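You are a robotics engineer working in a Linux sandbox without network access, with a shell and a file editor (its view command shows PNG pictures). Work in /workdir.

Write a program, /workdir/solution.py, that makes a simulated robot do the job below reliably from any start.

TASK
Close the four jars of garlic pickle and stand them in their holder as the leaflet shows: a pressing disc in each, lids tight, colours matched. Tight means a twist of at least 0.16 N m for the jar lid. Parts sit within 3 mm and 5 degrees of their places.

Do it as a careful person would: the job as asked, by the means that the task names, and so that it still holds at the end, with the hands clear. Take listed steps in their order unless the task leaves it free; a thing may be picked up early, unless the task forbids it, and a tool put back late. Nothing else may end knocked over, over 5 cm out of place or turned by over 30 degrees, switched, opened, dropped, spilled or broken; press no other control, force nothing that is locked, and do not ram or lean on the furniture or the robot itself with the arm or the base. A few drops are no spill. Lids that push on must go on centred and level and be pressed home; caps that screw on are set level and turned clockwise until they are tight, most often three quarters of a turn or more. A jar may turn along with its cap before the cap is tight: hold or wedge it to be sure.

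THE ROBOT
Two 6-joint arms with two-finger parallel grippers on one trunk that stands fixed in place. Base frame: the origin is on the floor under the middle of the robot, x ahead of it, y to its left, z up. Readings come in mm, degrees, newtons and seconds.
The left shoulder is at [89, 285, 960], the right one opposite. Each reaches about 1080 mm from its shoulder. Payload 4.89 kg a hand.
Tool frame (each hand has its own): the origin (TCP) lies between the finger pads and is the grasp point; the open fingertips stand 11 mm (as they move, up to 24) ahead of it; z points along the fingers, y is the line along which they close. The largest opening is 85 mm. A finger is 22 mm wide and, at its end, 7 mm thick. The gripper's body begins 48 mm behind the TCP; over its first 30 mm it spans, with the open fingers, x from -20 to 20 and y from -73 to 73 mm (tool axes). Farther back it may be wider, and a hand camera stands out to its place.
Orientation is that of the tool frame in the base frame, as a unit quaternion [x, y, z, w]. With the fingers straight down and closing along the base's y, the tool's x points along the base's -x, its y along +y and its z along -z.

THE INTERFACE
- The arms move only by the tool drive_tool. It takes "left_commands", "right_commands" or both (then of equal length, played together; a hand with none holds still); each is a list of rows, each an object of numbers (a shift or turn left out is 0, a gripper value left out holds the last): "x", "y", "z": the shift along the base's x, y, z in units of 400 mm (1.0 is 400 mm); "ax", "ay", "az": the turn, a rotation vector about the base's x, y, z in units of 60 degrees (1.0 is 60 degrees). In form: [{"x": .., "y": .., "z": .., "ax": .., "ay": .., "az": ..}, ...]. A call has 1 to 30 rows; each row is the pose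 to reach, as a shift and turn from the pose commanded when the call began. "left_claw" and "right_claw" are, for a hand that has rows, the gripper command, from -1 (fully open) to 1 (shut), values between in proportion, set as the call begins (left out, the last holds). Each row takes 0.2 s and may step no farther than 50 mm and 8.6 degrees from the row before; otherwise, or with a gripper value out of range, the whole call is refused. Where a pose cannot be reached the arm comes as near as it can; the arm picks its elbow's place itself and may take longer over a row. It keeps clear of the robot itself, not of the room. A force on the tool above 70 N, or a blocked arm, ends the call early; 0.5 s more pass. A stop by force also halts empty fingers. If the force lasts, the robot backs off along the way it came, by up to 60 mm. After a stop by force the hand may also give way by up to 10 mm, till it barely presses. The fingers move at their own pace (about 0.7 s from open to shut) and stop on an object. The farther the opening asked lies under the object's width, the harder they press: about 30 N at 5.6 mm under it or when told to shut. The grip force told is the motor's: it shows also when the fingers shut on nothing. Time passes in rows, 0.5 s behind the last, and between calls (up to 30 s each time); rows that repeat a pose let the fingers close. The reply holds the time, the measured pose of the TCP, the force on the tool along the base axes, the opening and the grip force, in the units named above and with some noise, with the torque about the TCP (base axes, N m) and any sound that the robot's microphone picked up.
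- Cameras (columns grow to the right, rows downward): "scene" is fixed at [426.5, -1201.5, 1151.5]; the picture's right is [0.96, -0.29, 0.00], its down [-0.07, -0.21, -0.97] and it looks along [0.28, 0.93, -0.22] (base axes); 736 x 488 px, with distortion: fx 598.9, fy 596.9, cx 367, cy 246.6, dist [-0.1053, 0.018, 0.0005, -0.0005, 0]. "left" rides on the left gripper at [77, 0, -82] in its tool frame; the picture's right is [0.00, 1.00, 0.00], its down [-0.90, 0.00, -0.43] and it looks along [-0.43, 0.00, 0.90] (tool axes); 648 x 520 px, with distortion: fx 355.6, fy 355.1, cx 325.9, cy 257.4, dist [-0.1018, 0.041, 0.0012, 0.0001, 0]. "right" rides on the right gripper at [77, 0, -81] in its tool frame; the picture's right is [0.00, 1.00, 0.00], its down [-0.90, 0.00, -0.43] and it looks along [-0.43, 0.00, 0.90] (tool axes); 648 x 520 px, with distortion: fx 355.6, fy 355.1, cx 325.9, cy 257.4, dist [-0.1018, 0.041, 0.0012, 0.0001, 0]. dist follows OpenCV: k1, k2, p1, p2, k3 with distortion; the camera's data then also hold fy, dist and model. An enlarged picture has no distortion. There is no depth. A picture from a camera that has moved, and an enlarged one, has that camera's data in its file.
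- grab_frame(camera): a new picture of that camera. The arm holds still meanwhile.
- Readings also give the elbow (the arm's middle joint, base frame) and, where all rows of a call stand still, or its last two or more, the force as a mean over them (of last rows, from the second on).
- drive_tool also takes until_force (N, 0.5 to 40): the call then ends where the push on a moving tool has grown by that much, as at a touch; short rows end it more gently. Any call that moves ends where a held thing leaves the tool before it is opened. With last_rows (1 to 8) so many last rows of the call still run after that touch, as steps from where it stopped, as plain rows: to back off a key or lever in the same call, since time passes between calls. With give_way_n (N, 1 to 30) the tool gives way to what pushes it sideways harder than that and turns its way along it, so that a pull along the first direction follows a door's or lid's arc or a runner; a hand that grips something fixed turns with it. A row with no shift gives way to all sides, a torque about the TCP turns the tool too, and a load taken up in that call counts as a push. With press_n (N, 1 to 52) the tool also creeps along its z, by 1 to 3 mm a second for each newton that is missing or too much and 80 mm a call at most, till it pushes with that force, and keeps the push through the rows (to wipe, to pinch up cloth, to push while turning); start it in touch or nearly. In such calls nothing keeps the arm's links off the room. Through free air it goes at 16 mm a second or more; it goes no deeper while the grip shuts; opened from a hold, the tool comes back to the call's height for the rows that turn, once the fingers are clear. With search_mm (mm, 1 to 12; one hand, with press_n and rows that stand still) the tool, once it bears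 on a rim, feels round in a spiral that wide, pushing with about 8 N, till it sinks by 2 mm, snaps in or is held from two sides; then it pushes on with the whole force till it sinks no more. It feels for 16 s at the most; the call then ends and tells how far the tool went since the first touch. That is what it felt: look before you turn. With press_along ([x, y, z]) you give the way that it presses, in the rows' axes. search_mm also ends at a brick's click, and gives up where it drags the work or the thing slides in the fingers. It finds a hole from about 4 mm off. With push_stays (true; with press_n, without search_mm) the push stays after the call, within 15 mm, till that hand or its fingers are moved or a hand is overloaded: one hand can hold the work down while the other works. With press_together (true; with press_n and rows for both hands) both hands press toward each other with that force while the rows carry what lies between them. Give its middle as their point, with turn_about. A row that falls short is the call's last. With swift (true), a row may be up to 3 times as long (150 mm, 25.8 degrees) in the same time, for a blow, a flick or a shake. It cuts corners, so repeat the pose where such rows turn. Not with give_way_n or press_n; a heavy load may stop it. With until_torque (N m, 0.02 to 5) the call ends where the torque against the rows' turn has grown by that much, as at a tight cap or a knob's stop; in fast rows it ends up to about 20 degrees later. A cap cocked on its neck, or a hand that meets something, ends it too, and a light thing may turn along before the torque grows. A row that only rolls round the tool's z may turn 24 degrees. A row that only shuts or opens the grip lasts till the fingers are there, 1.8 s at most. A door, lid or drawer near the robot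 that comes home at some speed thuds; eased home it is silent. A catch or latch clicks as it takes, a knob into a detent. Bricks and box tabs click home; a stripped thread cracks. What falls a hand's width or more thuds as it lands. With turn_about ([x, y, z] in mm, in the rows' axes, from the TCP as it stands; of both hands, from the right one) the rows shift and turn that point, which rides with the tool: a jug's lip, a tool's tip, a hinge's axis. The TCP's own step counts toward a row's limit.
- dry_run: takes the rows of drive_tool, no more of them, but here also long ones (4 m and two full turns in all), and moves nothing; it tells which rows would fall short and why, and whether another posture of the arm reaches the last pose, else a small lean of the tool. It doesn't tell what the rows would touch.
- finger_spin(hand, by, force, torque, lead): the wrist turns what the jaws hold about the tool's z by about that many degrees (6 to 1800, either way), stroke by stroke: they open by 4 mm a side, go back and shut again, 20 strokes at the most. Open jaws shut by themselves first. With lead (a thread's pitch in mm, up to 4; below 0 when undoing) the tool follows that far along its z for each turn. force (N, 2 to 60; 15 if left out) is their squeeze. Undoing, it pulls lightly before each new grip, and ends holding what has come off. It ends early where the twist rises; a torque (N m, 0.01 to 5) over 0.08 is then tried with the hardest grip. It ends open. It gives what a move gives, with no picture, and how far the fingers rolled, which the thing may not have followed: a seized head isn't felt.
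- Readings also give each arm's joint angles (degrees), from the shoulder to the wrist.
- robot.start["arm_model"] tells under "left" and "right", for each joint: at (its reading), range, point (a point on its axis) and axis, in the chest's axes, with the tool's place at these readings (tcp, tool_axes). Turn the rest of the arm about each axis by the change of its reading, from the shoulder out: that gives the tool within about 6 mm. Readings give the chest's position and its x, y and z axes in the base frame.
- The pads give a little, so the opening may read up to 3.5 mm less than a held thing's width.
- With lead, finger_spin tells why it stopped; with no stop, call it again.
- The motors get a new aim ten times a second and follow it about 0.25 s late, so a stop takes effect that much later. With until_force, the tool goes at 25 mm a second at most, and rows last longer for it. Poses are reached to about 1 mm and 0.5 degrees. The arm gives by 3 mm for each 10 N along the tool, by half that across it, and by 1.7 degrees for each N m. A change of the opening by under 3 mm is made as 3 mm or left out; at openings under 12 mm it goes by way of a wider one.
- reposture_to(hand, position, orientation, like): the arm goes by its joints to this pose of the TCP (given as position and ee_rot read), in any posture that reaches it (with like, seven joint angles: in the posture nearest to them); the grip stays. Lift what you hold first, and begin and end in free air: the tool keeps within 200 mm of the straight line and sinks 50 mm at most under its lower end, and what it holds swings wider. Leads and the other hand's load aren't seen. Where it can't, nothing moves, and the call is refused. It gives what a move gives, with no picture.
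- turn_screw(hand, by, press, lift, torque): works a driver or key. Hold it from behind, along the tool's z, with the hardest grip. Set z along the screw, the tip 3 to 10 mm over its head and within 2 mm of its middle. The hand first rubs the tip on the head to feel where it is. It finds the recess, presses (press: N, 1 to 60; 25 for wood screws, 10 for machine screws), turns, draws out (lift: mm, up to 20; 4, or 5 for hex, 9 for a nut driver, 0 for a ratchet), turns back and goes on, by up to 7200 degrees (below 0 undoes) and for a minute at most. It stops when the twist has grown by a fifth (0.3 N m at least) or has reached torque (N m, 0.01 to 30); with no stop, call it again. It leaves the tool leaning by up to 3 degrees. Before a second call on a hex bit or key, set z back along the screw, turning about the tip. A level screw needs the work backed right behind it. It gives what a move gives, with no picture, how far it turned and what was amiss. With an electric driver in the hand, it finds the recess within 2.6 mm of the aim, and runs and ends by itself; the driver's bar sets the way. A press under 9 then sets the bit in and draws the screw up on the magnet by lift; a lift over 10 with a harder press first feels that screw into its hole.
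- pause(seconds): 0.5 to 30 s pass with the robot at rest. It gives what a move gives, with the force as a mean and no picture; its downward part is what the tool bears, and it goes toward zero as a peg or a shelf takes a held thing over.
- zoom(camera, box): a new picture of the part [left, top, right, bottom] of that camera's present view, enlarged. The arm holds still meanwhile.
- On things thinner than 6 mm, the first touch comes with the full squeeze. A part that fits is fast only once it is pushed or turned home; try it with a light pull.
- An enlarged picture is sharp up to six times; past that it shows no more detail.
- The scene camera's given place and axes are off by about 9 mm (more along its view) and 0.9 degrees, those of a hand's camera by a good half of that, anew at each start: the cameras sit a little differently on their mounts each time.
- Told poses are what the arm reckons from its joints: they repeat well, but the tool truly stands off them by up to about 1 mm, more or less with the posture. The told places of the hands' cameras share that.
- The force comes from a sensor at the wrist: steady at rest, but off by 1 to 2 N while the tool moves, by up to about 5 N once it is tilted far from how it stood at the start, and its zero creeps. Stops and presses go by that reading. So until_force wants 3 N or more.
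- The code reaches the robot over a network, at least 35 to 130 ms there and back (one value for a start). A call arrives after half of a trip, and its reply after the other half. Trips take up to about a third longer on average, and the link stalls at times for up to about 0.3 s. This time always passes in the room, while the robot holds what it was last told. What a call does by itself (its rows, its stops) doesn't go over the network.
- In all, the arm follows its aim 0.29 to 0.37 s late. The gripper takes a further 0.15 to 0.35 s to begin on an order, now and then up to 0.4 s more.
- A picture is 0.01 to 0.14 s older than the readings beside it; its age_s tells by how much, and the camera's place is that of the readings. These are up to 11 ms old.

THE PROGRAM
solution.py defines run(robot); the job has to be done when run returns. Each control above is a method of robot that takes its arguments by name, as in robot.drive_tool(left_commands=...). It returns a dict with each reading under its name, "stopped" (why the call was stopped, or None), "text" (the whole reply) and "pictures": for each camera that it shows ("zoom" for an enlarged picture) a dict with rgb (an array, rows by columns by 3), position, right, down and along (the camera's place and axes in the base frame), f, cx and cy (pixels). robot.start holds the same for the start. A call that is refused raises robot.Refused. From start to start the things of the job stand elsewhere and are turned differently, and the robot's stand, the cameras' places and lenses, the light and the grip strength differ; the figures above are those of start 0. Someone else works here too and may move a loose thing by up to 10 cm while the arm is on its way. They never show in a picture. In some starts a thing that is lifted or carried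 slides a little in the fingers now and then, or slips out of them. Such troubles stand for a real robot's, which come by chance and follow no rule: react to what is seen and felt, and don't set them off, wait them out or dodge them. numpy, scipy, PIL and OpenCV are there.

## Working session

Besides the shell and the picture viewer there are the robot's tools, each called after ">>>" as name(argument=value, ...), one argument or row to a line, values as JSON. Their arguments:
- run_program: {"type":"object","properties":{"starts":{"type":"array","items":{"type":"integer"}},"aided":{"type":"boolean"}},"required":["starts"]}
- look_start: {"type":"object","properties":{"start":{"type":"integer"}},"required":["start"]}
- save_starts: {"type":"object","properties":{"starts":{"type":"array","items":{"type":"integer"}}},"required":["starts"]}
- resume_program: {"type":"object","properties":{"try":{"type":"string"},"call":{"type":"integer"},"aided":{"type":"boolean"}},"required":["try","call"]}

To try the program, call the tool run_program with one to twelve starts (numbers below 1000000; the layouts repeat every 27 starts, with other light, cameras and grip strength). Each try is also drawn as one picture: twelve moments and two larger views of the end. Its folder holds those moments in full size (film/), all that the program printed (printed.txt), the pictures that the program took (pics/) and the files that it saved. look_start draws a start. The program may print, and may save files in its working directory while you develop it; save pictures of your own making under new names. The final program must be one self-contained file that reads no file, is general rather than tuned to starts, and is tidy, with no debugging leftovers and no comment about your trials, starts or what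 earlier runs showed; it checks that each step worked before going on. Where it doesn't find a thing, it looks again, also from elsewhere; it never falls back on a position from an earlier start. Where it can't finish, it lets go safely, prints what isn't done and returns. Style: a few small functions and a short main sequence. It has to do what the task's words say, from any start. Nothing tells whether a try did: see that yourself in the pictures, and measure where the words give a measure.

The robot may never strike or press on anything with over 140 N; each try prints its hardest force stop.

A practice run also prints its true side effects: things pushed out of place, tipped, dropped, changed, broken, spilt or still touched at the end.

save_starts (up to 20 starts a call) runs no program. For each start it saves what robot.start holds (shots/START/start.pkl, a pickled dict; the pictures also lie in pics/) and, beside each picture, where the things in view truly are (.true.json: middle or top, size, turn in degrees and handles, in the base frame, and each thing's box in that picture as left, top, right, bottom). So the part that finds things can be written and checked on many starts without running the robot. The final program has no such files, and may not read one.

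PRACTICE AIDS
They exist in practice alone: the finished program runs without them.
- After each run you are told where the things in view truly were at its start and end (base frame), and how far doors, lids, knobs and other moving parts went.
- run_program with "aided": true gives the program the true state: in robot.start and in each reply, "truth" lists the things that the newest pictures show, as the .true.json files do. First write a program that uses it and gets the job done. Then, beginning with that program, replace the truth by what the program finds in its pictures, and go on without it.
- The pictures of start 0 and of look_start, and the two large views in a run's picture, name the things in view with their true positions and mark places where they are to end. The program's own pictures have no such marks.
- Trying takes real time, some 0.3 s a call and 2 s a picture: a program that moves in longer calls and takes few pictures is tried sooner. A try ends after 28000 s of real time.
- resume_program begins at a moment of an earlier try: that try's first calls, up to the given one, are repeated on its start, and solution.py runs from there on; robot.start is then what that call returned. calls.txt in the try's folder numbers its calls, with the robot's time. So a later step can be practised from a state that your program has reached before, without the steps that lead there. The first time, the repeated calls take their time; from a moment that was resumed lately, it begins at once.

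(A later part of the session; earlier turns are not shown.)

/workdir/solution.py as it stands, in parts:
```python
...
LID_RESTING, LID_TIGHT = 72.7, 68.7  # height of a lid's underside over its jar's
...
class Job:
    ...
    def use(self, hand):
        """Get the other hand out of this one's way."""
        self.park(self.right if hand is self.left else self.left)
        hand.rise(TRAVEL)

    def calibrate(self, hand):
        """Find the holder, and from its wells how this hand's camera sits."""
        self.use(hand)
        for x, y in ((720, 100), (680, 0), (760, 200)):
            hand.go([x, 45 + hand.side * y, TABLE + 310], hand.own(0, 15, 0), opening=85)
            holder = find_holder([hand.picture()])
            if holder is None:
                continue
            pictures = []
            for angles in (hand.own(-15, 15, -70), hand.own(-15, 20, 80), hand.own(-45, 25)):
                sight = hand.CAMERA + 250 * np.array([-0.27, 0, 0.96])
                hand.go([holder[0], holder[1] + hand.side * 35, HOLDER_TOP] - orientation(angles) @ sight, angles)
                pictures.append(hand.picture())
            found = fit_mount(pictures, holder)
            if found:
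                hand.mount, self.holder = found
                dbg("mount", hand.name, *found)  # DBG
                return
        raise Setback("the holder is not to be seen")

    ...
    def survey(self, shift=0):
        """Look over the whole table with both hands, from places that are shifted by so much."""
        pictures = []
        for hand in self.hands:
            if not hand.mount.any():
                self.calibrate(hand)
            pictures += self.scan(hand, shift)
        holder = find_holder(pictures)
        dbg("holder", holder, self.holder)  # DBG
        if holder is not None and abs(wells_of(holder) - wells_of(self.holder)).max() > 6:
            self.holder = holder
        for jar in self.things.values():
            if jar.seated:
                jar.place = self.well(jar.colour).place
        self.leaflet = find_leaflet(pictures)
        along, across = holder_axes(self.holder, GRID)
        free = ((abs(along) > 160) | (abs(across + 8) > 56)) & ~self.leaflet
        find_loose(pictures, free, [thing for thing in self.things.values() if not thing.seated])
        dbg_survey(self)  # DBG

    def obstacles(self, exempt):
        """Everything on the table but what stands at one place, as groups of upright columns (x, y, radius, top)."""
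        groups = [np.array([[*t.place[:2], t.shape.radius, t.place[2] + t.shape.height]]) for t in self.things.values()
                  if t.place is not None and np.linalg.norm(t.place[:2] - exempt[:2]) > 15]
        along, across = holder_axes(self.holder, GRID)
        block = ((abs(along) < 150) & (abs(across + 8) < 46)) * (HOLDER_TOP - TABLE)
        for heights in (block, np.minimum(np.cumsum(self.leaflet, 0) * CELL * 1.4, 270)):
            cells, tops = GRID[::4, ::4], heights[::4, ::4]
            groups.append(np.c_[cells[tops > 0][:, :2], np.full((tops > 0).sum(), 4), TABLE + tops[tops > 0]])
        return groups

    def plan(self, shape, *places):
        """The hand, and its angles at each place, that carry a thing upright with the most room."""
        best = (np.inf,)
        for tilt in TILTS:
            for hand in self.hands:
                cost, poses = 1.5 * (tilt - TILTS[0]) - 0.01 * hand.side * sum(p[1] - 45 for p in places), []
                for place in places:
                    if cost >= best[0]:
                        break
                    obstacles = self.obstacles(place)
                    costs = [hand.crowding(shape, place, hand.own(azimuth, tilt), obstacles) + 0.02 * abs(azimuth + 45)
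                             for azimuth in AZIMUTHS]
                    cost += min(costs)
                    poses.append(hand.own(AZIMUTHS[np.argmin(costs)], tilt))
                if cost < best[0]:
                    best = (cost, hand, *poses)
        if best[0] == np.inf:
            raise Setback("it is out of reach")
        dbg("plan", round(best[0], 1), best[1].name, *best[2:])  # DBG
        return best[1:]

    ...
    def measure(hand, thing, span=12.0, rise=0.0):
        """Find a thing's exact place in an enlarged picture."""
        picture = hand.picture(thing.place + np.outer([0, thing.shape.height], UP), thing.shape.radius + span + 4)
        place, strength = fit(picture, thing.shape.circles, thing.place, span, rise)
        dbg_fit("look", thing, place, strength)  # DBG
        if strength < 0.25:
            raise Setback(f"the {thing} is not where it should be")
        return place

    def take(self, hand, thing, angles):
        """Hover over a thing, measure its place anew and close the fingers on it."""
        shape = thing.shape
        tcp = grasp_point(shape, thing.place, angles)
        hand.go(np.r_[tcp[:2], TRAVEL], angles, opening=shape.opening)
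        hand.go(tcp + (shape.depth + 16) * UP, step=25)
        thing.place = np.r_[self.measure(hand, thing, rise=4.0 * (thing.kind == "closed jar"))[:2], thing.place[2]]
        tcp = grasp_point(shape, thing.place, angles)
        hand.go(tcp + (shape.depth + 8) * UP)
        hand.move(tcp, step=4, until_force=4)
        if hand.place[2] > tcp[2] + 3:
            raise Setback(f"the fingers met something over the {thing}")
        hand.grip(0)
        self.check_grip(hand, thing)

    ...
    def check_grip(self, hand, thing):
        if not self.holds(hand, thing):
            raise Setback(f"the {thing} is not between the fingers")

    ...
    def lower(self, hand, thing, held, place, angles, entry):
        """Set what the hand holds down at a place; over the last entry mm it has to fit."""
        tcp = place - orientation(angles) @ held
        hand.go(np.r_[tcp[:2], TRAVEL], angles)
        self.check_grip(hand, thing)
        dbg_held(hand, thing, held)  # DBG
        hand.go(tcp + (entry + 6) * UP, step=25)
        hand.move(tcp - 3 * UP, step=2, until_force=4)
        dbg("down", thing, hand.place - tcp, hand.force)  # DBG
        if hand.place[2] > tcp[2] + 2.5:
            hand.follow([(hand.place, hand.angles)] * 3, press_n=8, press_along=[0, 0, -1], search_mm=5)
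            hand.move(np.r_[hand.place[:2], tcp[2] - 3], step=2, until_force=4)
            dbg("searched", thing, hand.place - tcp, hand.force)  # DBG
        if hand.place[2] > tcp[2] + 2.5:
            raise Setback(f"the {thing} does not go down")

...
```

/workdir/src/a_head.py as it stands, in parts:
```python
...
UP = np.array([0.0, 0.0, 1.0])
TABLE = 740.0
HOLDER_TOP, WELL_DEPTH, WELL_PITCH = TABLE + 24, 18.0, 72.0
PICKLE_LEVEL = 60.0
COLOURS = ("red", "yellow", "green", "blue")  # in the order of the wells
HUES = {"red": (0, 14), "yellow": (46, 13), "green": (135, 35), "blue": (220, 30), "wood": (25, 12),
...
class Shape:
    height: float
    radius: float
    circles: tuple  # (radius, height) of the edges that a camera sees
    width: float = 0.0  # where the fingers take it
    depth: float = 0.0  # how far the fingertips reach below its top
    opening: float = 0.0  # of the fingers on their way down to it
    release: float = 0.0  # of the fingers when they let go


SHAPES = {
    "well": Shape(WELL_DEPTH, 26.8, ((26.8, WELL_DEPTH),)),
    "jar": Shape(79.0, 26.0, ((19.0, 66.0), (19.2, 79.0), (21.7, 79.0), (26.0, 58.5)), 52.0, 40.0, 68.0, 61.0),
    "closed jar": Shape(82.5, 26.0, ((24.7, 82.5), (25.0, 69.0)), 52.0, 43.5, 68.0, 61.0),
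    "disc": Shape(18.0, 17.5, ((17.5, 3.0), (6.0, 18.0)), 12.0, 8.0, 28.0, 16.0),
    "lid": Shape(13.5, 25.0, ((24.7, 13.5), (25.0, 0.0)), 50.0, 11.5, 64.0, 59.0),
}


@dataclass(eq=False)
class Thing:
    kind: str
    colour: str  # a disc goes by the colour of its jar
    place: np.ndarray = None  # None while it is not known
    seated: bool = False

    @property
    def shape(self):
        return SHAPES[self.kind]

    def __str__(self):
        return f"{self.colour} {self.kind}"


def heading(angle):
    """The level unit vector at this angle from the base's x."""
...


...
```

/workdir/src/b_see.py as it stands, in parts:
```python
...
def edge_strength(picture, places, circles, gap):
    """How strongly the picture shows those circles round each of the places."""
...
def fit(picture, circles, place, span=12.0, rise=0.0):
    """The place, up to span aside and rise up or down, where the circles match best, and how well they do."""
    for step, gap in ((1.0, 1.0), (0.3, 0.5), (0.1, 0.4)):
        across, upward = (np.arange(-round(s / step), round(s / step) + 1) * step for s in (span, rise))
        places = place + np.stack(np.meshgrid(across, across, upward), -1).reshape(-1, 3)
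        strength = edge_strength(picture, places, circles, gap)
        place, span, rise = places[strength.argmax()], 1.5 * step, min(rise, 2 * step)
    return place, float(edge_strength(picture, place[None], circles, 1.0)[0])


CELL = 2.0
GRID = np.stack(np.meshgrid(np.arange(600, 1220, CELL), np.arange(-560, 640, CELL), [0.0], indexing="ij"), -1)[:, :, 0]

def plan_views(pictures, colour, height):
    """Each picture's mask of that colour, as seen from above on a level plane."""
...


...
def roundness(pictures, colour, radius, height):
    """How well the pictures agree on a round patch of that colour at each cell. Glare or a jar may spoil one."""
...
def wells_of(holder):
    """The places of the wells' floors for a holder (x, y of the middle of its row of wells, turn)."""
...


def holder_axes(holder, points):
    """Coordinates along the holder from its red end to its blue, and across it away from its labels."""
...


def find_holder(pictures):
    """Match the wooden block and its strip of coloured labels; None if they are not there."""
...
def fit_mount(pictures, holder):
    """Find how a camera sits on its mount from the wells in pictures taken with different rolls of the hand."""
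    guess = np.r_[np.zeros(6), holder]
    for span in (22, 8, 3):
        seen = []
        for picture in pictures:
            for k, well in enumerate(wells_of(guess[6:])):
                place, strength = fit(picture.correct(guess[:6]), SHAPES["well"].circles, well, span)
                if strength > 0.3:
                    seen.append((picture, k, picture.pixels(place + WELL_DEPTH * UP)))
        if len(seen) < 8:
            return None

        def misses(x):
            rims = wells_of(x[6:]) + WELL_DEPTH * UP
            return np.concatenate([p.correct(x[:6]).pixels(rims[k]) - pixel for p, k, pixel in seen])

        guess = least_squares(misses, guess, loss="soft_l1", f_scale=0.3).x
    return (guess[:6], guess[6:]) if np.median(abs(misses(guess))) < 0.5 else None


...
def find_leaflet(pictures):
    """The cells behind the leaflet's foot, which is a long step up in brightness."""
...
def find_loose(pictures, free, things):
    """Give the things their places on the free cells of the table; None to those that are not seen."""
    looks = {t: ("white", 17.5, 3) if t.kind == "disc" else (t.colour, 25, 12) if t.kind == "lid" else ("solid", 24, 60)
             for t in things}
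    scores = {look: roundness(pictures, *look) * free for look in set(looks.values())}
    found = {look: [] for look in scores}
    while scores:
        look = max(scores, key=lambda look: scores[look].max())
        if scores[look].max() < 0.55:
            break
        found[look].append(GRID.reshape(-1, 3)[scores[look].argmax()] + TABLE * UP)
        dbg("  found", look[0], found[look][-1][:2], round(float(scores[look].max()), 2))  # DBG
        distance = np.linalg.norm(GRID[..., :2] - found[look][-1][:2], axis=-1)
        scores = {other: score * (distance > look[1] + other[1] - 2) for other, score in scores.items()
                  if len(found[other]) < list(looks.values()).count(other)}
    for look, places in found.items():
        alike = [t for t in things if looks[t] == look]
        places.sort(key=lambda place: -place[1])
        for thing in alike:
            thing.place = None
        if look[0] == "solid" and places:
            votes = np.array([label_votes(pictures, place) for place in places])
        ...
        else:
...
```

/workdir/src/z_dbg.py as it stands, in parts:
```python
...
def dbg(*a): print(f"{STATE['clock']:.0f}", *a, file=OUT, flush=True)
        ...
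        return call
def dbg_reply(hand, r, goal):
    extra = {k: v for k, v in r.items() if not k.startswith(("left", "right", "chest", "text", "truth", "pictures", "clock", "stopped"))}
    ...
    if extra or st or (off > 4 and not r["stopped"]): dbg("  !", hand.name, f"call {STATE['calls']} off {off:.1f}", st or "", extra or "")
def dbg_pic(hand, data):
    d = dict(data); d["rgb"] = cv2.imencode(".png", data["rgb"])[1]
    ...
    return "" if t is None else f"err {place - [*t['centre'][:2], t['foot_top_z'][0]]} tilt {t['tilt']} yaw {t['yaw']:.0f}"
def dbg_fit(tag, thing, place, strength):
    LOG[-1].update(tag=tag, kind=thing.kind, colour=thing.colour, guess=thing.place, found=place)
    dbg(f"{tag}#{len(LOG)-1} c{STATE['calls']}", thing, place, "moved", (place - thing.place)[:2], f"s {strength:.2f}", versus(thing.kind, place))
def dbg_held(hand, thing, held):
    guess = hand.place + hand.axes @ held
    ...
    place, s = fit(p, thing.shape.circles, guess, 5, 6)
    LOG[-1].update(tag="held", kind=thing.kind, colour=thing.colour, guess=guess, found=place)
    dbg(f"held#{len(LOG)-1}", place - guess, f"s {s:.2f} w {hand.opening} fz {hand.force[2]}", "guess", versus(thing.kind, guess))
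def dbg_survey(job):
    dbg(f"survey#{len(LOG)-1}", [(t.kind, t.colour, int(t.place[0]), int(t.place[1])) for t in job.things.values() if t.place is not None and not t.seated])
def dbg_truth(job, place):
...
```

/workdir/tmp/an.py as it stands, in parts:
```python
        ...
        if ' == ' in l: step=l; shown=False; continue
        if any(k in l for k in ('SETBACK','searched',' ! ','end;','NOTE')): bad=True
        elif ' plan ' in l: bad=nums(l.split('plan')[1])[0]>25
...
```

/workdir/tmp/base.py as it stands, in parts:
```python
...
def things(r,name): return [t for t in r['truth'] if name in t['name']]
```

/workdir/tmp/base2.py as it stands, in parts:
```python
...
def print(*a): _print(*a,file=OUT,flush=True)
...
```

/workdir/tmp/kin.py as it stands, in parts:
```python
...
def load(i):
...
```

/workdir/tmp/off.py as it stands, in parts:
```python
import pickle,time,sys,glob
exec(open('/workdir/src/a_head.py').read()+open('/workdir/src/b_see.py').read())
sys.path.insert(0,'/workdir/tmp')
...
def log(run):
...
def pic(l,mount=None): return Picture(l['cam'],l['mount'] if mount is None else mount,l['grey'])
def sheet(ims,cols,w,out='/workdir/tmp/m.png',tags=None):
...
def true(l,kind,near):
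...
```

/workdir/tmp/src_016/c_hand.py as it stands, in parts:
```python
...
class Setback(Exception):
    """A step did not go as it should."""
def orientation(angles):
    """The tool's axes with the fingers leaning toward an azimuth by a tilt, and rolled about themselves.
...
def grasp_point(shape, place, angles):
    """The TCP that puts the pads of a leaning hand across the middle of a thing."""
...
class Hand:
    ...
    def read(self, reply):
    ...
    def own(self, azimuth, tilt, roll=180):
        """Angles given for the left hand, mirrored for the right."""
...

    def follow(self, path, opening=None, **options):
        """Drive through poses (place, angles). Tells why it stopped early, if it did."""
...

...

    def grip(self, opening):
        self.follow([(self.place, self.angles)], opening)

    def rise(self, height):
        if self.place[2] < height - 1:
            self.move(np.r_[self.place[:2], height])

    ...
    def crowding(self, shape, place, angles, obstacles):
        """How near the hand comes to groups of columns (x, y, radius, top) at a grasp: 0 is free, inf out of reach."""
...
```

```bash
cd /workdir; python3 - <<'E'
p='src/a_head.py'; s=open(p).read()
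i=s.index('SHAPES = {'); j=s.index('@dataclass(eq=False)')
s=s[:i]+'''SHAPES = {
    "well": Shape(WELL_DEPTH, 26.8, ((26.8, WELL_DEPTH),)),
    "jar": Shape(79.0, 26.0, ((19.0, 66.0), (19.2, 79.0), (21.6, 79.0), (26.0, 58.5)), 52.0, 40.0, 68.0, 61.0),
    "capped jar": Shape(86.2, 26.0, ((24.9, 86.2),), 52.0, 47.0, 68.0, 61.0),  # its lid lies loose on its neck
    "closed jar": Shape(82.2, 26.0, ((24.9, 82.2),), 52.0, 43.0, 68.0, 61.0),
    "disc": Shape(18.0, 17.5, ((17.6, 3.0), (5.9, 18.0)), 12.0, 8.0, 28.0, 16.0),
    "lid": Shape(13.5, 25.0, ((24.9, 13.5),), 50.0, 11.5, 64.0, 59.0),
}


'''+s[j:]
open(p,'w').write(s)
p='src/b_see.py'; s=open(p).read()
s=s.replace("place, span, rise = places[strength.argmax()], 1.5 * step, min(rise, 2 * step)","place, span, rise = places[strength.argmax()], min(span, 1.5 * step), min(rise, 2 * step)")
open(p,'w').write(s)
E
cat > tmp/t7.py <<'E'
exec(open('/workdir/tmp/off.py').read())
import collections
S=collections.defaultdict(list)
for run in ('017_start0','017_start6','017_start22'):
    L=log(run)
    for i,l in enumerate(L):
        if l.get('tag')!='look' or l['found'][2]<743: continue
        k=l['kind']; p=pic(l); f=l['found']; T=l['truth']
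        has=lambda n: any(t['name'].endswith(n) and np.hypot(*(np.array(t['centre'][:2])-f[:2]))<8 for t in T)
        def go(kind,z,tag):
            pl,s=fit(p,SHAPES[kind].circles,np.r_[f[:2],z],5,0); S[kind,tag].append(s)
        if k=='well': go('jar',746,'absent'); go('closed jar',746,'absent'); go('well',746,'present')
        if k=='jar':
            go('jar',746,'present+disc' if has('disc') else 'present'); go('lid',818.7,'absent'); go('well',746,'jar in it')
            go('disc',806,'present' if has('disc') else 'absent')
        if k=='disc': go('disc',806,'present')
        if k=='lid' and abs(l['guess'][2]-818.7)<.1:
            go('lid',818.7,'present'); go('jar',746,'lid on it'); S['lid z',run].append(fit(p,SHAPES['lid'].circles,np.r_[f[:2],818.7],3,5)[0][2]-818.7)
        if k=='closed jar' and l['guess'][2]==746: go('closed jar',746,'present'); go('capped jar',746,'4 mm off')
for k in sorted(S): v=np.array(S[k]); print(k,len(v),np.percentile(v,[0,50,100]))
E
python3 tmp/t7.py
cat > tmp/t8.py <<'E'
exec(open('/workdir/tmp/off.py').read())
def round2(pictures, colour, radius, height):
    r = np.hypot(*np.mgrid[-17:18, -17:18]) * CELL
    inside, outside = r < radius - 2, (r > radius + 2) & (r < radius + 8)
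    views = plan_views(pictures, colour, TABLE + height)
    seen = np.array([cv2.erode(np.isfinite(view).astype(np.uint8), inside.astype(np.uint8)) for view in views]) > 0
    fills = np.array([cv2.filter2D(np.nan_to_num(view), -1, inside/inside.sum()) for view in views])
    count = seen.sum(0)
    worst = np.where(seen, fills, 1).min(0) * (count > 2)
    hull=np.nan_to_num(views,nan=1).min(0)
    return ((fills * seen).sum(0) - worst) / np.maximum(count - (count > 2), 2)-cv2.filter2D(hull,-1,outside/outside.sum())
def surveys(run):
    L=log(run); out=[]
    for l in open(f'/workdir/runs/{run}/out.txt'):
        if 'survey#' in l:
            e=int(l.split('#')[1].split()[0]); idx=[4,5,6,7,12,13,14,15] if e==15 else list(range(e-7,e+1))
            T={(t['name'],*t['centre']):t for k in idx for t in L[k]['truth'] or []}
            out.append(([pic(L[k]) for k in idx],list(T.values())))
    return out
if __name__=='__main__':
  for run in sys.argv[1:]:
    for P,T in surveys(run):
        h=find_holder(P); lf=find_leaflet(P); a,c=holder_axes(h,GRID); free=((abs(a)>160)|(abs(c+8)>56))&~lf
        J=[t['centre'] for t in T if t['name'].endswith('jar') and t['centre'][2]<782]
        near=lambda c,r: np.linalg.norm(GRID[...,:2]-c[:2],axis=-1)<r
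        s=''
        for f in (roundness,round2):
            sc=f(P,'solid',24,60)*free; tr=[]
            for c in J:
                m=sc*near(c,25); e=np.linalg.norm(GRID.reshape(-1,3)[m.argmax(),:2]-c[:2]); tr.append(f'{m.max():.2f}/{e:.0f}'); sc=sc*~near(c,46)
            for t in T:
                if t['name'].endswith('lid'): sc=sc*~near(t['centre'],47)
            s+=f" | {' '.join(tr)} false {sc.max():.2f}"
        print(run,s)
E
python3 tmp/t8.py 017_start0 017_start6 017_start22 016_start6 016_start22
```

```text
('capped jar', '4 mm off') 24 [0.69 0.78 0.84]
('closed jar', 'absent') 27 [0.34 0.39 0.43]
('closed jar', 'present') 24 [0.69 0.8  0.85]
('disc', 'absent') 24 [0.34 0.4  0.48]
('disc', 'present') 24 [0.69 0.78 0.86]
('jar', 'absent') 27 [0.35 0.42 0.53]
('jar', 'lid on it') 24 [0.3  0.35 0.4 ]
('jar', 'present') 24 [0.51 0.59 0.68]
('jar', 'present+disc') 12 [0.56 0.63 0.67]
('lid', 'absent') 36 [0.46 0.55 0.61]
('lid', 'present') 24 [0.71 0.8  0.84]
('lid z', '017_start0') 8 [-0.4  0.3  0.9]
('lid z', '017_start22') 8 [-0.1  0.3  1.4]
('lid z', '017_start6') 8 [0.2  0.55 1.7 ]
('well', 'jar in it') 36 [0.49 0.64 0.72]
('well', 'present') 27 [0.78 0.81 0.83]
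017_start0  | 0.76/1 0.77/1 0.84/2 0.75/2 false 0.47 | 1.00/1 1.00/3 0.99/2 0.82/2 false 0.66
017_start0  | 0.76/3 0.84/2 0.73/2 false 0.48 | 1.00/4 0.99/2 0.82/2 false 0.70
017_start0  | 0.68/7 false 0.57 | 0.81/1 false 0.75
017_start0  | 0.72/7 false 0.56 | 0.86/2 false 0.80
017_start6  | 0.83/1 0.88/2 0.75/2 0.63/2 false 0.49 | 1.00/1 0.99/1 0.99/4 0.74/4 false 0.68
017_start22  | 0.80/2 0.80/1 0.82/0 0.80/3 false 0.51 | 1.00/1 0.96/1 1.00/3 1.00/3 false 0.71
017_start22  |  false 0.50 |  false 0.79
016_start6  | 0.83/1 0.88/2 0.77/6 0.63/2 false 0.49 | 1.00/1 1.00/1 0.99/4 0.73/2 false 0.69
016_start6  | 0.87/1 0.77/6 0.63/2 false 0.51 | 1.00/1 1.00/4 0.73/4 false 0.69
016_start6  | 0.79/3 0.63/2 false 0.51 | 1.00/2 0.75/4 false 0.69
016_start6  | 0.79/3 0.65/2 false 0.51 | 0.99/4 0.75/2 false 0.69
016_start6  | 0.78/3 0.63/2 false 0.51 | 0.99/4 0.75/4 false 0.69
016_start22  | 0.80/2 0.77/1 0.82/0 0.82/3 false 0.50 | 1.00/2 0.96/1 1.00/2 1.00/3 false 0.73
016_start22  | 0.80/1 0.82/2 0.80/3 false 0.50 | 0.97/1 1.00/2 1.00/3 false 0.71
016_start22  | 0.80/1 0.82/0 0.81/3 false 0.50 | 0.96/1 1.00/3 1.00/3 false 0.70
016_start22  | 0.79/1 0.81/2 0.83/3 false 0.50 | 0.96/1 1.00/3 1.00/3 false 0.70
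```

```bash
cd /workdir; cat > tmp/t9.py <<'E'
exec(open('/workdir/tmp/t8.py').read().split("if __name__")[0])
P,T=surveys('017_start6')[0]
r = np.hypot(*np.mgrid[-17:18, -17:18]) * CELL
views = plan_views(P,'solid',800); seen = np.array([cv2.erode(np.isfinite(v).astype(np.uint8), (r<22).astype(np.uint8)) for v in views]).sum(0)
a=np.repeat((np.minimum(seen,5)*50).astype(np.uint8)[...,None],3,2)
b=np.repeat((np.clip(roundness(P,'solid',24,60),0,1)*255).astype(np.uint8)[...,None],3,2)
for t in T:
    c=t['centre']; 
    for im in (a,b): cv2.circle(im,(int((c[1]+560)/2),int((c[0]-600)/2)),13 if t['name'].endswith('jar') else 4,(255,0,0),1)
sheet([a[::-1,::-1],b[::-1,::-1]],2,560)
E
python3 tmp/t9.py
cat > tmp/t7b.py <<'E'
s=open('/workdir/tmp/t7.py').read()
s=s.replace("S[kind,tag].append(s)","c=SHAPES[kind].circles; e=lambda d,g: edge_strength(p,pl[None],[(r+d,h) for r,h in c],g)[0]; S[kind,tag].append((e(0,.4),e(0,.5)-(e(-1.5,.5)+e(1.5,.5))/2,e(0,.4)-e(-1.3,.4)))")
s=s.replace("np.percentile(v,[0,50,100])","np.percentile(v,[0,50,100],axis=0).T.ravel()")
exec(s)
E
python3 tmp/t7b.py
```

```text
('capped jar', '4 mm off') 24 [0.6  0.69 0.76 0.22 0.33 0.4  0.13 0.2  0.32]
('closed jar', 'absent') 27 [0.26 0.3  0.36 0.03 0.09 0.12 0.01 0.06 0.1 ]
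('closed jar', 'present') 24 [0.67 0.77 0.83 0.37 0.5  0.55 0.44 0.54 0.63]
('disc', 'absent') 24 [0.25 0.31 0.33 0.03 0.06 0.1  0.01 0.07 0.15]
('disc', 'present') 24 [0.58 0.68 0.77 0.26 0.36 0.49 0.29 0.42 0.55]
('jar', 'absent') 27 [ 0.24  0.29  0.41 -0.    0.04  0.11 -0.01  0.03  0.11]
('jar', 'lid on it') 24 [0.23 0.28 0.33 0.01 0.03 0.05 0.01 0.04 0.08]
('jar', 'present') 24 [0.48 0.57 0.66 0.12 0.18 0.22 0.17 0.23 0.27]
('jar', 'present+disc') 12 [ 0.51  0.58  0.63  0.05  0.09  0.19 -0.03  0.06  0.21]
('lid', 'absent') 36 [ 0.37  0.45  0.51  0.03  0.11  0.16 -0.07  0.04  0.12]
('lid', 'present') 24 [0.68 0.77 0.82 0.38 0.49 0.63 0.38 0.51 0.58]
('lid z', '017_start0') 8 [-0.4  0.3  0.9]
('lid z', '017_start22') 8 [-0.1  0.3  1.4]
('lid z', '017_start6') 8 [0.2  0.55 1.7 ]
('well', 'jar in it') 36 [0.43 0.54 0.63 0.06 0.13 0.24 0.   0.15 0.29]
('well', 'present') 27 [0.76 0.79 0.83 0.54 0.61 0.65 0.47 0.54 0.6 ]
```

View /workdir/tmp/m.png

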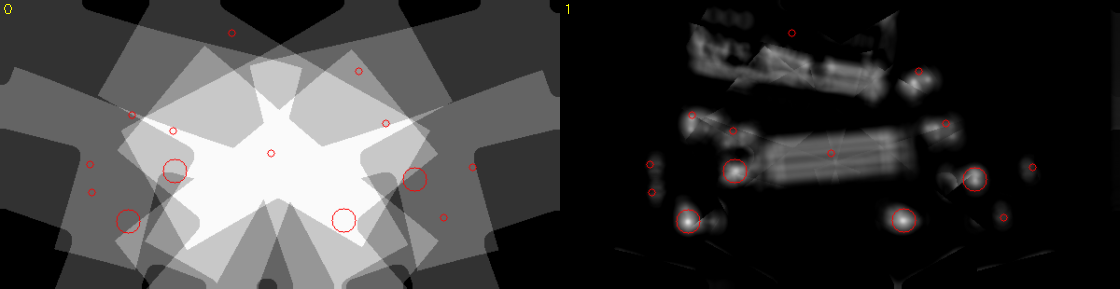

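```bash
cd /workdir; python3 - <<'E'
p='src/a_head.py'; s=open(p).read()
s=s.replace('''    width: float = 0.0  # where''','''    match: float  # how strongly they show at the least
    width: float = 0.0  # where''')
s=s.replace("((26.8, WELL_DEPTH),)),","((26.8, WELL_DEPTH),), 0.5),").replace("(26.0, 58.5)), 52.0","(26.0, 58.5)), 0.4, 52.0").replace("86.2),), 52.0","86.2),), 0.5, 52.0").replace("82.2),), 52.0","82.2),), 0.5, 52.0").replace("(5.9, 18.0)), 12.0","(5.9, 18.0)), 0.42, 12.0").replace("13.5),), 50.0","13.5),), 0.56, 50.0")
s=s.replace('''    seated: bool = False
''','''    seated: bool = False  # in the holder
''')
open(p,'w').write(s)
p='src/b_see.py'; s=open(p).read()
s=s.replace("return place, float(edge_strength(picture, place[None], circles, 1.0)[0])","return place, float(strength.max())")
s=s.replace("np.arange(600, 1220, CELL)","np.arange(580, 1220, CELL)")
s=s.replace("if scores[look].max() < 0.55:\n            break\n","if scores[look].max() < (0.6 if look[0] == \"solid\" else 0.75):\n            del scores[look]\n            continue\n")
s=s.replace("if strength > 0.3:","if strength > 0.25:")
open(p,'w').write(s)
p='src/c_hand.py'; s=open(p).read()
i=s.index('    def follow('); j=s.index('    def go(')
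s=s[:i]+'''    def drive(self, steps, opening=None, **options):
        """Drive through steps (shift, turn) from the present pose. Tells why it stopped early, if it did."""
        if opening is not None:
            options[self.name + "_claw"] = 1 - 2 * opening / 85
        rows = [dict(zip(("x", "y", "z", "ax", "ay", "az"), [*shift / 400, *turn / 60])) for shift, turn in steps]
        reply = self.read(self.robot.drive_tool(**{self.name + "_commands": rows}, **options))
        dbg_reply(self, reply)  # DBG
        return reply["stopped"]

    def move(self, place, angles=None, step=40.0, **options):
        """Go along a straight line. Tells why it stopped early, if it did."""
        angles = self.angles if angles is None else angles
        count = int(max(np.linalg.norm(place - self.place) / step, abs(angles - self.angles).sum() / 7.5)) + 1
        path = list(zip(np.linspace(self.place, place, count + 1), np.linspace(self.angles, angles, count + 1)))[1:]
        for first in range(0, count, 20):
            part = path[first:first + 20]
            stopped = self.drive([(p - self.place, Rotation.from_matrix(orientation(a) @ self.axes.T).as_rotvec(True))
                                  for p, a in part + part[-1:]], **options)
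            self.angles = min([self.angles] + [a for _, a in part], key=lambda a: abs(orientation(a) - self.axes).sum())
            if stopped:
                return stopped
        self.angles = angles
        return None

    def turn(self, centre, angle, step, sink=0.0, **options):
        """Swing the leaning hand round an upright axis, along the lids' thread and lower by sink."""
        turns = np.linspace(0, angle, int(abs(angle) / step) + 2)[1:]
        steps = [((THREAD_PITCH * turn / 360 - sink) * UP, turn * UP) for turn in [*turns, angle]]
        stopped = self.drive(steps, turn_about=(centre - self.place).tolist(), **options)
        self.angles = np.r_[np.degrees(np.arctan2(self.axes[1, 2], self.axes[0, 2])), self.angles[1:]]
        return stopped

    def stay(self, **options):
        self.drive([(np.zeros(3), np.zeros(3))] * 2, **options)

'''+s[j:]
s=s.replace('''    def grip(self, opening):
        self.follow([(self.place, self.angles)], opening)
''','''    def grip(self, opening):
        self.drive([(np.zeros(3), np.zeros(3))], opening)

    def holds(self, thing):
        return abs(self.opening - thing.shape.width + 0.5) < 3
''')
open(p,'w').write(s)
p='src/a_head.py'; s=open(p).read()
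s=s.replace('''PICKLE_LEVEL = 60.0
''','''PICKLE_LEVEL, LID_LOOSE, LID_TIGHT = 60.0, 72.7, 68.7  # heights of a disc and a lid over their jar's underside
THREAD_PITCH = 4.0
SNUG = 0.35  # N m, twice the twist that counts as tight
TRAVEL = TABLE + 178  # height of the TCP at which whatever it holds clears the jars
''')
open(p,'w').write(s)
p='src/z_dbg.py'; s=open(p).read()
i=s.index('def dbg_reply'); j=s.index('def dbg_pic')
s=s[:i]+'''def dbg_reply(hand, r):
    extra = {k: v for k, v in r.items() if not k.startswith(("left", "right", "chest", "text", "truth", "pictures", "clock", "stopped"))}
    st = r["stopped"]
    if st and ("as much as was asked" in st or "amount asked" in st) and "(hand" not in st: st = None
    if extra or st: dbg("  !", hand.name, f"call {STATE['calls']}", st or "", extra or "")
'''+s[j:]
i=s.index('def dbg_held'); j=s.index('def dbg_survey')
s=s[:i]+s[j:]
s=s.replace('"moved", (place - thing.place)[:2]','"moved", place - guess').replace('def dbg_fit(tag, thing, place, strength):','def dbg_fit(tag, thing, guess, place, strength):').replace('guess=thing.place, found=place)\n    dbg(f"{tag}','guess=guess, found=place)\n    dbg(f"{tag}')
open(p,'w').write(s)
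E
cat > src/d_job.py <<'E'


# ---------------------------------------------------------------- handling

def measure(hand, thing, place, span=12.0, rise=0.0):
    """A thing's exact place, up to span aside from a guess and rise above or below it, from an enlarged picture."""
    shape = thing.shape
    picture = hand.picture(place + np.outer([-rise, shape.height + rise], UP), shape.radius + span + 4)
    dbg_guess = place  # DBG
    place, strength = fit(picture, shape.circles, place, span, rise)
    dbg_fit("held" if hand.holds(thing) and span < 5 else "look", thing, dbg_guess, place, strength)  # DBG
    if strength < shape.match:
        raise Setback(f"the {thing} is not where it should be")
    return place


def check_grip(hand, thing):
    if not hand.holds(thing):
        raise Setback(f"the {thing} is not between the fingers")


def hover(hand, thing, angles):
    """Bring the open fingers to a little above a thing."""
    tcp = grasp_point(thing.shape, thing.place, angles)
    hand.go(np.r_[tcp[:2], TRAVEL], angles, opening=thing.shape.opening)
    hand.go(tcp + (thing.shape.depth + 16) * UP, step=25)


def straddle(hand, thing):
    """Lower the hovering fingers round a thing."""
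    tcp = grasp_point(thing.shape, thing.place, hand.angles)
    hand.go(tcp + (thing.shape.depth + 8) * UP)
    hand.move(tcp, step=4, until_force=4)
    if hand.place[2] > tcp[2] + 3:
        raise Setback(f"the fingers met something over the {thing}")


def pick_up(hand, thing, angles):
    """Grip a thing and tell where it sits in the tool frame."""
    hover(hand, thing, angles)
    thing.place = measure(hand, thing, thing.place)
    straddle(hand, thing)
    hand.grip(0)
    check_grip(hand, thing)
    return (measure(hand, thing, thing.place, span=3) - hand.place) @ hand.axes


def follow_slide(hand, thing, held):
    """Where a thing sits in the tool frame now, for it may have slid down between the fingers."""
    check_grip(hand, thing)
    return (measure(hand, thing, hand.place + hand.axes @ held, span=0.3, rise=14) - hand.place) @ hand.axes


def set_down(hand, thing, held, place, angles, entry):
    """Lower what the hand holds to a place; over the last entry mm it has to fit."""
    hand.go(np.r_[(place - orientation(angles) @ held)[:2], TRAVEL], angles)
    held = follow_slide(hand, thing, held)
    tcp = place - orientation(angles) @ held
    hand.go(tcp + (entry + 10) * UP, step=25)
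    hand.move(tcp - 4 * UP, step=2.2, until_force=4)
    dbg("down", thing, hand.place - tcp, hand.force)  # DBG
    for ease_in in ({}, {"search_mm": 4}, None):
        check_grip(hand, thing)
        if hand.place[2] < tcp[2] + 2 or (hand.place + hand.axes @ follow_slide(hand, thing, held))[2] < place[2] + 3:
            return
        if ease_in is None:
            raise Setback(f"the {thing} does not go down")
        hand.stay(press_n=9, press_along=[0, 0, -1], **ease_in)
        dbg("searched", ease_in, hand.place - tcp, hand.force)  # DBG


def let_go(hand, thing):
    hand.grip(thing.shape.release)
    hand.move(hand.place + (thing.shape.depth + 6) * UP, step=10)
    hand.rise(TRAVEL)


def screw(hand, lid, sweep):
    """Turn a straddled lid clockwise, stroke by stroke, until it is felt to bear the twist SNUG."""
    start = hand.angles
    for _ in range(12):
        rest = hand.moment[2]
        hand.grip(0)
        check_grip(hand, lid)
        hand.turn(lid.place, -sweep, 4.0, sink=1.0, until_torque=0.15)
        dbg("stroke", hand.angles[0].round(), hand.force, round(hand.moment[2] - rest, 2))  # DBG
        for _ in range(int(hand.angles[0] - start[0] + sweep)):
            hand.turn(lid.place, -1.0, 2.0)
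            dbg("  fine", hand.angles[0].round(1), hand.force, round(hand.moment[2] - rest, 2))  # DBG
            if hand.moment[2] - rest > SNUG:
                break
        twist, turned = hand.moment[2] - rest, start[0] - hand.angles[0]
        hand.grip(lid.shape.release)
        lid.place = lid.place - THREAD_PITCH * turned / 360 * UP
        if twist > SNUG:
            return
        hand.turn(lid.place, turned, 7.5)
        hand.go(grasp_point(lid.shape, lid.place, start), start)
    raise Setback(f"the {lid} does not get tight")


# ---------------------------------------------------------------- the job

STAND_OFF = 70.0  # how far short of a seat a laden hand stays to see it
TILTS = (25, 32, 40, 47, 54)
AZIMUTHS = np.arange(10, -111, -8.0)  # for the left hand
BENCH = np.array([670.0, 30.0, TABLE])  # where both hands have room round one jar


class Job:
    def __init__(self, robot):
        self.robot = robot
        self.hands = self.left, self.right = Hand(robot, "left"), Hand(robot, "right")
        self.holder = self.leaflet = None
        self.things = {(kind, colour): Thing(kind, colour) for kind in ("jar", "disc", "lid") for colour in COLOURS}

    def well(self, colour):
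        return Thing("well", colour, wells_of(self.holder)[COLOURS.index(colour)])

    def park(self, hand):
        if np.linalg.norm(hand.place[:2] - [560, hand.side * 430]) > 10:
            hand.rise(TRAVEL)
            hand.go([560, hand.side * 430, TABLE + 270], hand.own(-30, 20, abs(hand.angles[2])), opening=85)

    def use(self, hand):
        """Get the other hand out of this one's way."""
        self.park(self.right if hand is self.left else self.left)
        hand.rise(TRAVEL)

    def calibrate(self, hand):
        """Find the holder, and from its wells how this hand's camera sits."""
        self.use(hand)
        for x, y in ((720, 100), (680, 0), (760, 200)):
            hand.go([x, 45 + hand.side * y, TABLE + 310], hand.own(0, 15, 0), opening=85)
            holder = find_holder([hand.picture()])
            if holder is None:
                continue
            pictures = []
            for angles in (hand.own(-15, 15, -70), hand.own(-15, 20, 80), hand.own(-45, 25)):
                sight = hand.CAMERA + 250 * np.array([-0.27, 0, 0.96])
                hand.go([holder[0], holder[1] + hand.side * 35, HOLDER_TOP] - orientation(angles) @ sight, angles)
                pictures.append(hand.picture())
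            found = fit_mount(pictures, holder)
            if found:
                hand.mount, self.holder = found
                dbg("mount", hand.name, *found)  # DBG
                return
        raise Setback("the holder is not to be seen")

    def scan(self, hand, shift):
        self.use(hand)
        pictures = []
        for x, y in ((590, 110), (730, 90), (860, 100), (860, 370), (730, 390), (590, 370)):
            hand.go([x - shift / 2, 45 + hand.side * (y + shift), TABLE + 310], hand.own(y / 12 - 45, 25), opening=85)
            pictures.append(hand.picture())
            dbg_tag("scan")  # DBG
        return pictures

    def survey(self, shift=0):
        """Look over the whole table with both hands, from places that are shifted by so much."""
        pictures = []
        for hand in self.hands:
            if not hand.mount.any():
                self.calibrate(hand)
            pictures += self.scan(hand, shift)
        holder = find_holder(pictures)
        dbg("holder", holder, self.holder)  # DBG
        if holder is not None and abs(wells_of(holder) - wells_of(self.holder)).max() > 6:
            self.holder = holder
        for jar in self.things.values():
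            if jar.seated:
                jar.place = self.well(jar.colour).place
        self.leaflet = find_leaflet(pictures)
        along, across = holder_axes(self.holder, GRID)
        free = ((abs(along) > 160) | (abs(across + 8) > 56)) & ~self.leaflet
        find_loose(pictures, free, [thing for thing in self.things.values() if not thing.seated])
        dbg_survey(self)  # DBG

    def obstacles(self, exempt):
        """Everything on the table but what stands at one place, as groups of upright columns (x, y, radius, top)."""
        groups = [np.array([[*t.place[:2], t.shape.radius, t.place[2] + t.shape.height]]) for t in self.things.values()
                  if t.place is not None and np.linalg.norm(t.place[:2] - exempt[:2]) > 15]
        along, across = holder_axes(self.holder, GRID)
        block = ((abs(along) < 150) & (abs(across + 8) < 46)) * (HOLDER_TOP - TABLE)
        for heights in (block, np.minimum(np.cumsum(self.leaflet, 0) * CELL * 1.4, 270)):
            cells, tops = GRID[::4, ::4], heights[::4, ::4]
            groups.append(np.c_[cells[tops > 0][:, :2], np.full((tops > 0).sum(), 4), TABLE + tops[tops > 0]])
        return groups

    def plan(self, shape, *places):
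        """The hand, and its angles at each place, that carry a thing upright with the most room."""
        best = (np.inf,)
        for tilt in TILTS:
            for hand in self.hands:
                cost, poses = 1.5 * (tilt - TILTS[0]) - 0.01 * hand.side * sum(p[1] - 45 for p in places), []
                for place in places:
                    if cost >= best[0]:
                        break
                    obstacles = self.obstacles(place)
                    costs = [hand.crowding(shape, place, hand.own(azimuth, tilt), obstacles) + 0.02 * abs(azimuth + 45)
                             for azimuth in AZIMUTHS]
                    cost += min(costs)
                    poses.append(hand.own(AZIMUTHS[np.argmin(costs)], tilt))
                if cost < best[0]:
                    best = (cost, hand, *poses)
        if best[0] == np.inf:
            raise Setback("it is out of reach")
        dbg("plan", round(best[0], 1), best[1].name, *best[2:])  # DBG
        self.use(best[1])
        return best[1:]

    def carry(self, thing, seat, rise=0.0, entry=0.0):
        """Move a thing to a rise over a seat's place, or else leave it where it was; then look that it is there."""
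        if thing.place is None:  # not on the table, so it may have got there already
            hand, angles = self.plan(thing.shape, seat.place + rise * UP)
            hand.go(np.r_[seat.place[:2], TRAVEL], angles, opening=thing.shape.opening)
            thing.place = measure(hand, thing, seat.place + rise * UP, span=6)
            return
        hand, at_thing, at_seat = self.plan(thing.shape, thing.place, seat.place + rise * UP)
        thing.seated = False
        try:
            held = pick_up(hand, thing, at_thing)
            try:
                hand.go(hand.place + 24 * UP, step=8)
                check_grip(hand, thing)
                hand.go(np.r_[hand.place[:2], TRAVEL], step=25)
                check_grip(hand, thing)
                if seat.kind in SHAPES:
                    hand.go(np.r_[seat.place[:2], TRAVEL] - STAND_OFF * heading(at_seat[0]), at_seat)
                    seat.place = measure(hand, seat, seat.place)
                set_down(hand, thing, held, seat.place + rise * UP, at_seat, entry)
            except Setback:
                if hand.holds(thing):
                    hand.rise(TRAVEL)
                    set_down(hand, thing, held, thing.place, at_thing, WELL_DEPTH)
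                raise
        finally:
            let_go(hand, thing)
        thing.place = measure(hand, thing, seat.place + rise * UP, span=6)

    def stand_jar(self, colour):
        jar = self.things["jar", colour]
        self.carry(jar, self.well(colour), entry=WELL_DEPTH)
        jar.seated = True

    def add_disc(self, colour):
        self.carry(self.things["disc", colour], self.things["jar", colour], PICKLE_LEVEL, 19.0)
        del self.things["disc", colour]

    def add_lid(self, colour):
        jar = self.things["jar", colour]
        self.carry(self.things["lid", colour], jar, LID_LOOSE, 7.0)
        del self.things["lid", colour]
        jar.kind = "capped jar"

    def tighten(self, colour):
        """Take a jar out to where the right hand can hold it while the left turns its lid."""
        jar, left, right = self.things["jar", colour], self.left, self.right
        if jar.place is None:
            self.stand_jar(colour)
        if np.linalg.norm(jar.place - BENCH) > 15:
            self.carry(jar, Thing("bench", "", BENCH))
        lid = Thing("lid", colour, jar.place + (LID_LOOSE - 2) * UP)
        self.use(left)
        hover(left, lid, left.own(-65, TILTS[0]))
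        lid.place = measure(left, lid, lid.place, rise=4)
        angles = right.own(-80, 50, 0)
        along = orientation(angles)[:, 2]
        tcp = np.r_[lid.place[:2], TABLE + 35] - 8 * along
        aside = tcp - 100 * along + [0, -80, 80]
        right.go(aside, angles, opening=80)
        try:
            right.go(tcp - 70 * along)
            right.move(tcp, step=5, until_force=5)
            right.grip(0)
            dbg("hold", right.place - tcp, right.opening, right.force)  # DBG
            check_grip(right, jar)
            lid.place = measure(left, lid, lid.place, span=6, rise=2)
            straddle(left, lid)
            screw(left, lid, sweep=60.0)
        finally:
            left.grip(lid.shape.opening)
            right.grip(80)
            right.move(tcp - 70 * along, step=15)
            right.go(aside)
            right.go([560, -430, TABLE + 270], right.own(-30, 20))
            left.move(np.r_[left.place[:2], TABLE + 130], step=10)
        if measure(left, lid, lid.place, span=6, rise=6)[2] > TABLE + LID_TIGHT + 2.5:
            raise Setback(f"the {lid} is stiff but not down")
        jar.kind = "closed jar"


def run(robot):
    job = Job(robot)
    steps = [(step, colour) for step in (job.stand_jar, job.add_disc, job.add_lid) for colour in COLOURS]
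    steps += [(step, colour) for colour in COLOURS for step in (job.tighten, job.stand_jar)]
    for step, colour in steps:
        for shift in (0, 0, 40, -40):
            try:
                dbg("==", step.__name__, colour)  # DBG
                if job.leaflet is None:
                    job.survey(shift)
                step(colour)
                break
            except (Setback, robot.Refused) as setback:
                dbg("SETBACK", setback)  # DBG
                dbg_truth(job, None)  # DBG
                for hand in job.hands:
                    hand.rise(TRAVEL)
                job.leaflet = None
        else:
            print("gave up", step.__name__, colour)
            return
    for hand in job.hands:
        job.park(hand)
E
sed -i 's/^def dbg_survey/def dbg_tag(t): LOG[-1]["tag"] = t\ndef dbg_survey/' src/z_dbg.py; ./build.sh
cat tmp/kin.py | head -30
cat > tmp/t10.py <<'E'
import sys; sys.path.insert(0,'/workdir/tmp')
import io,os
src=''.join(open(f'/workdir/src/{f}').read() for f in ('a_head.py','b_see.py','c_hand.py','d_job.py'))
exec('\n'.join(l for l in src.split('\n') if not l.endswith('# DBG')))
import pickle,json,glob
class R: pass
def job_for(i):
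    r=R(); r.start=pickle.load(open(f'/workdir/shots/{i}/start.pkl','rb')); j=Job(r); j.use=lambda h:None
    T={}
    for f in glob.glob(f'/workdir/shots/{i}/pics/*.true.json'):
        d=json.load(open(f)); d=d if isinstance(d,list) else d.get('things',d)
        for t in d: T[t['name'],*t['centre']]=t
    return j,list(T.values())
if __name__=='__main__':
  for i in range(27):
    j,T=job_for(i); H=[t for t in T if 'holder' in t['name']][0]
    j.holder=np.r_[np.array(H['centre'][:2])+8*heading(H['yaw']+90)[:2],H['yaw']]; j.leaflet=np.zeros(GRID.shape[:2],bool)
    s=''
    for t in T:
        k=t['name'].split()[-1]
        if k not in SHAPES: continue
        p=np.r_[t['centre'][:2],740.]; tilts=[]
        for w in wells_of(j.holder)[[0,3]]:
            try: h,a,b=j.plan(SHAPES[k],p,w+{'jar':0,'disc':60,'lid':72.7}[k]*UP); tilts.append(int(a[1]))
            except Setback: tilts.append('X')
        if tilts!=[25,25]: s+=f' {k}{p[:2].astype(int)}{tilts}'
    if s: print(i,s)
E
python3 tmp/t10.py
```

```text
797 solution.py
import numpy as np, pickle, json
from scipy.spatial.transform import Rotation as Rot
from scipy.optimize import least_squares
def load(i):
    s=pickle.load(open(f'/workdir/shots/{i}/start.pkl','rb'))
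    T={}
    for c in ['scene','left','right']:
        for t in json.load(open(f'/workdir/shots/{i}/pics/000_{c}.true.json'))['things']:
            T[(t['name'],tuple(t['centre']))]=t
    return s,list(T.values())
class Arm:
    def __init__(s,st,hand):
        m=st['arm_model'][hand]; idx=[0,1,3,4,5,6]
        s.at=np.array(m['at'])[idx]; s.rng=np.array(m['range'])[idx]
        s.pt=np.array(m['point'])[idx]+st['chest position']; s.ax=np.array(m['axis'])[idx]
        s.ax/=np.linalg.norm(s.ax,axis=1)[:,None]
        s.tcp=np.array(m['tcp'])+st['chest position']; s.R=np.array(m['tool_axes']).T
    def fk(s,q):
        R=np.eye(3); t=np.zeros(3); P=[];A=[]
        for a,p,d in zip(s.ax,s.pt,np.radians(q-s.at)):
            P.append(R@p+t); A.append(R@a)
            r=Rot.from_rotvec(a*d).as_matrix()
            t=t+R@(p-r@p); R=R@r
        return R@s.tcp+t, R@s.R, np.array(P), np.array(A)
    def ik(s,p,R,q0=None):
        q=(s.at if q0 is None else q0).copy()
        for it in range(80):
            P,Q,pts,ax=s.fk(q)
            e=np.r_[p-P,200*Rot.from_matrix(R@Q.T).as_rotvec()]
            if np.abs(e).max()<.05: return q
0  disc[ 811 -347][32, 25] disc[ 862 -267][32, 25] lid[ 996 -278][32, 25] lid[ 888 -181][32, 25]
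1  disc[ 792 -355][40, 25] disc[ 957 -341][40, 25] lid[ 928 -262][40, 25] lid[ 889 -188][32, 25]
2  disc[ 789 -327][40, 25] disc[ 972 -303][40, 25] lid[ 848 -238][32, 25] lid[ 985 -172][40, 25]
3  disc[ 853 -335][47, 25] disc[ 923 -311][47, 25] jar[ 856 -236][40, 25] lid[1052 -139][47, 40] lid[ 938 -208][47, 25]
4  disc[ 846 -229][32, 25] disc[ 976 -359][32, 25] lid[ 956 -243][32, 25] lid[1015  -81][32, 32]
6  disc[ 753 -311][32, 25] disc[ 861 -374][32, 25] jar[ 834 -249][32, 25] lid[1067 -130][40, 40] lid[ 955 -187][32, 25]
8  disc[ 802 -346][32, 25] disc[ 811 -289][32, 25] lid[1054 -213][32, 32] lid[ 972 -172][32, 25]
12  disc[ 780 -300][32, 25] disc[ 979 -247][40, 25] lid[ 876 -239][40, 25] lid[1010 -154][40, 25]
13  disc[ 857 -339][47, 25] jar[ 836 -250][32, 25] lid[ 965 -255][47, 25] lid[ 926 -156][40, 25]
14  disc[ 877 -319][32, 25] jar[ 860 -206][32, 25] lid[ 992 -267][32, 25] lid[ 956 -175][32, 25]
16  disc[ 872 -325][32, 25] disc[ 808 -346][32, 25] lid[1035 -193][32, 25] lid[ 933 -186][32, 25]
17  disc[ 879 -250][32, 25] disc[ 919 -370][32, 25] lid[ 961 -175][32, 25]
19  disc[ 964 -258][40, 25] disc[ 890 -343][40, 25] lid[ 869 -227][40, 25] lid[ 947 -165][40, 25]
23  lid[1046 -152][32, 32]
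24  disc[ 843 -323][40, 25] disc[ 827 -262][32, 25] lid[ 922 -262][40, 25] lid[ 963 -169][40, 25]
26  disc[ 828 -312][32, 25] disc[ 908 -274][32, 25] jar[ 858 -203][32, 25] lid[1021 -203][32, 25] lid[ 930 -179][32, 25]
```

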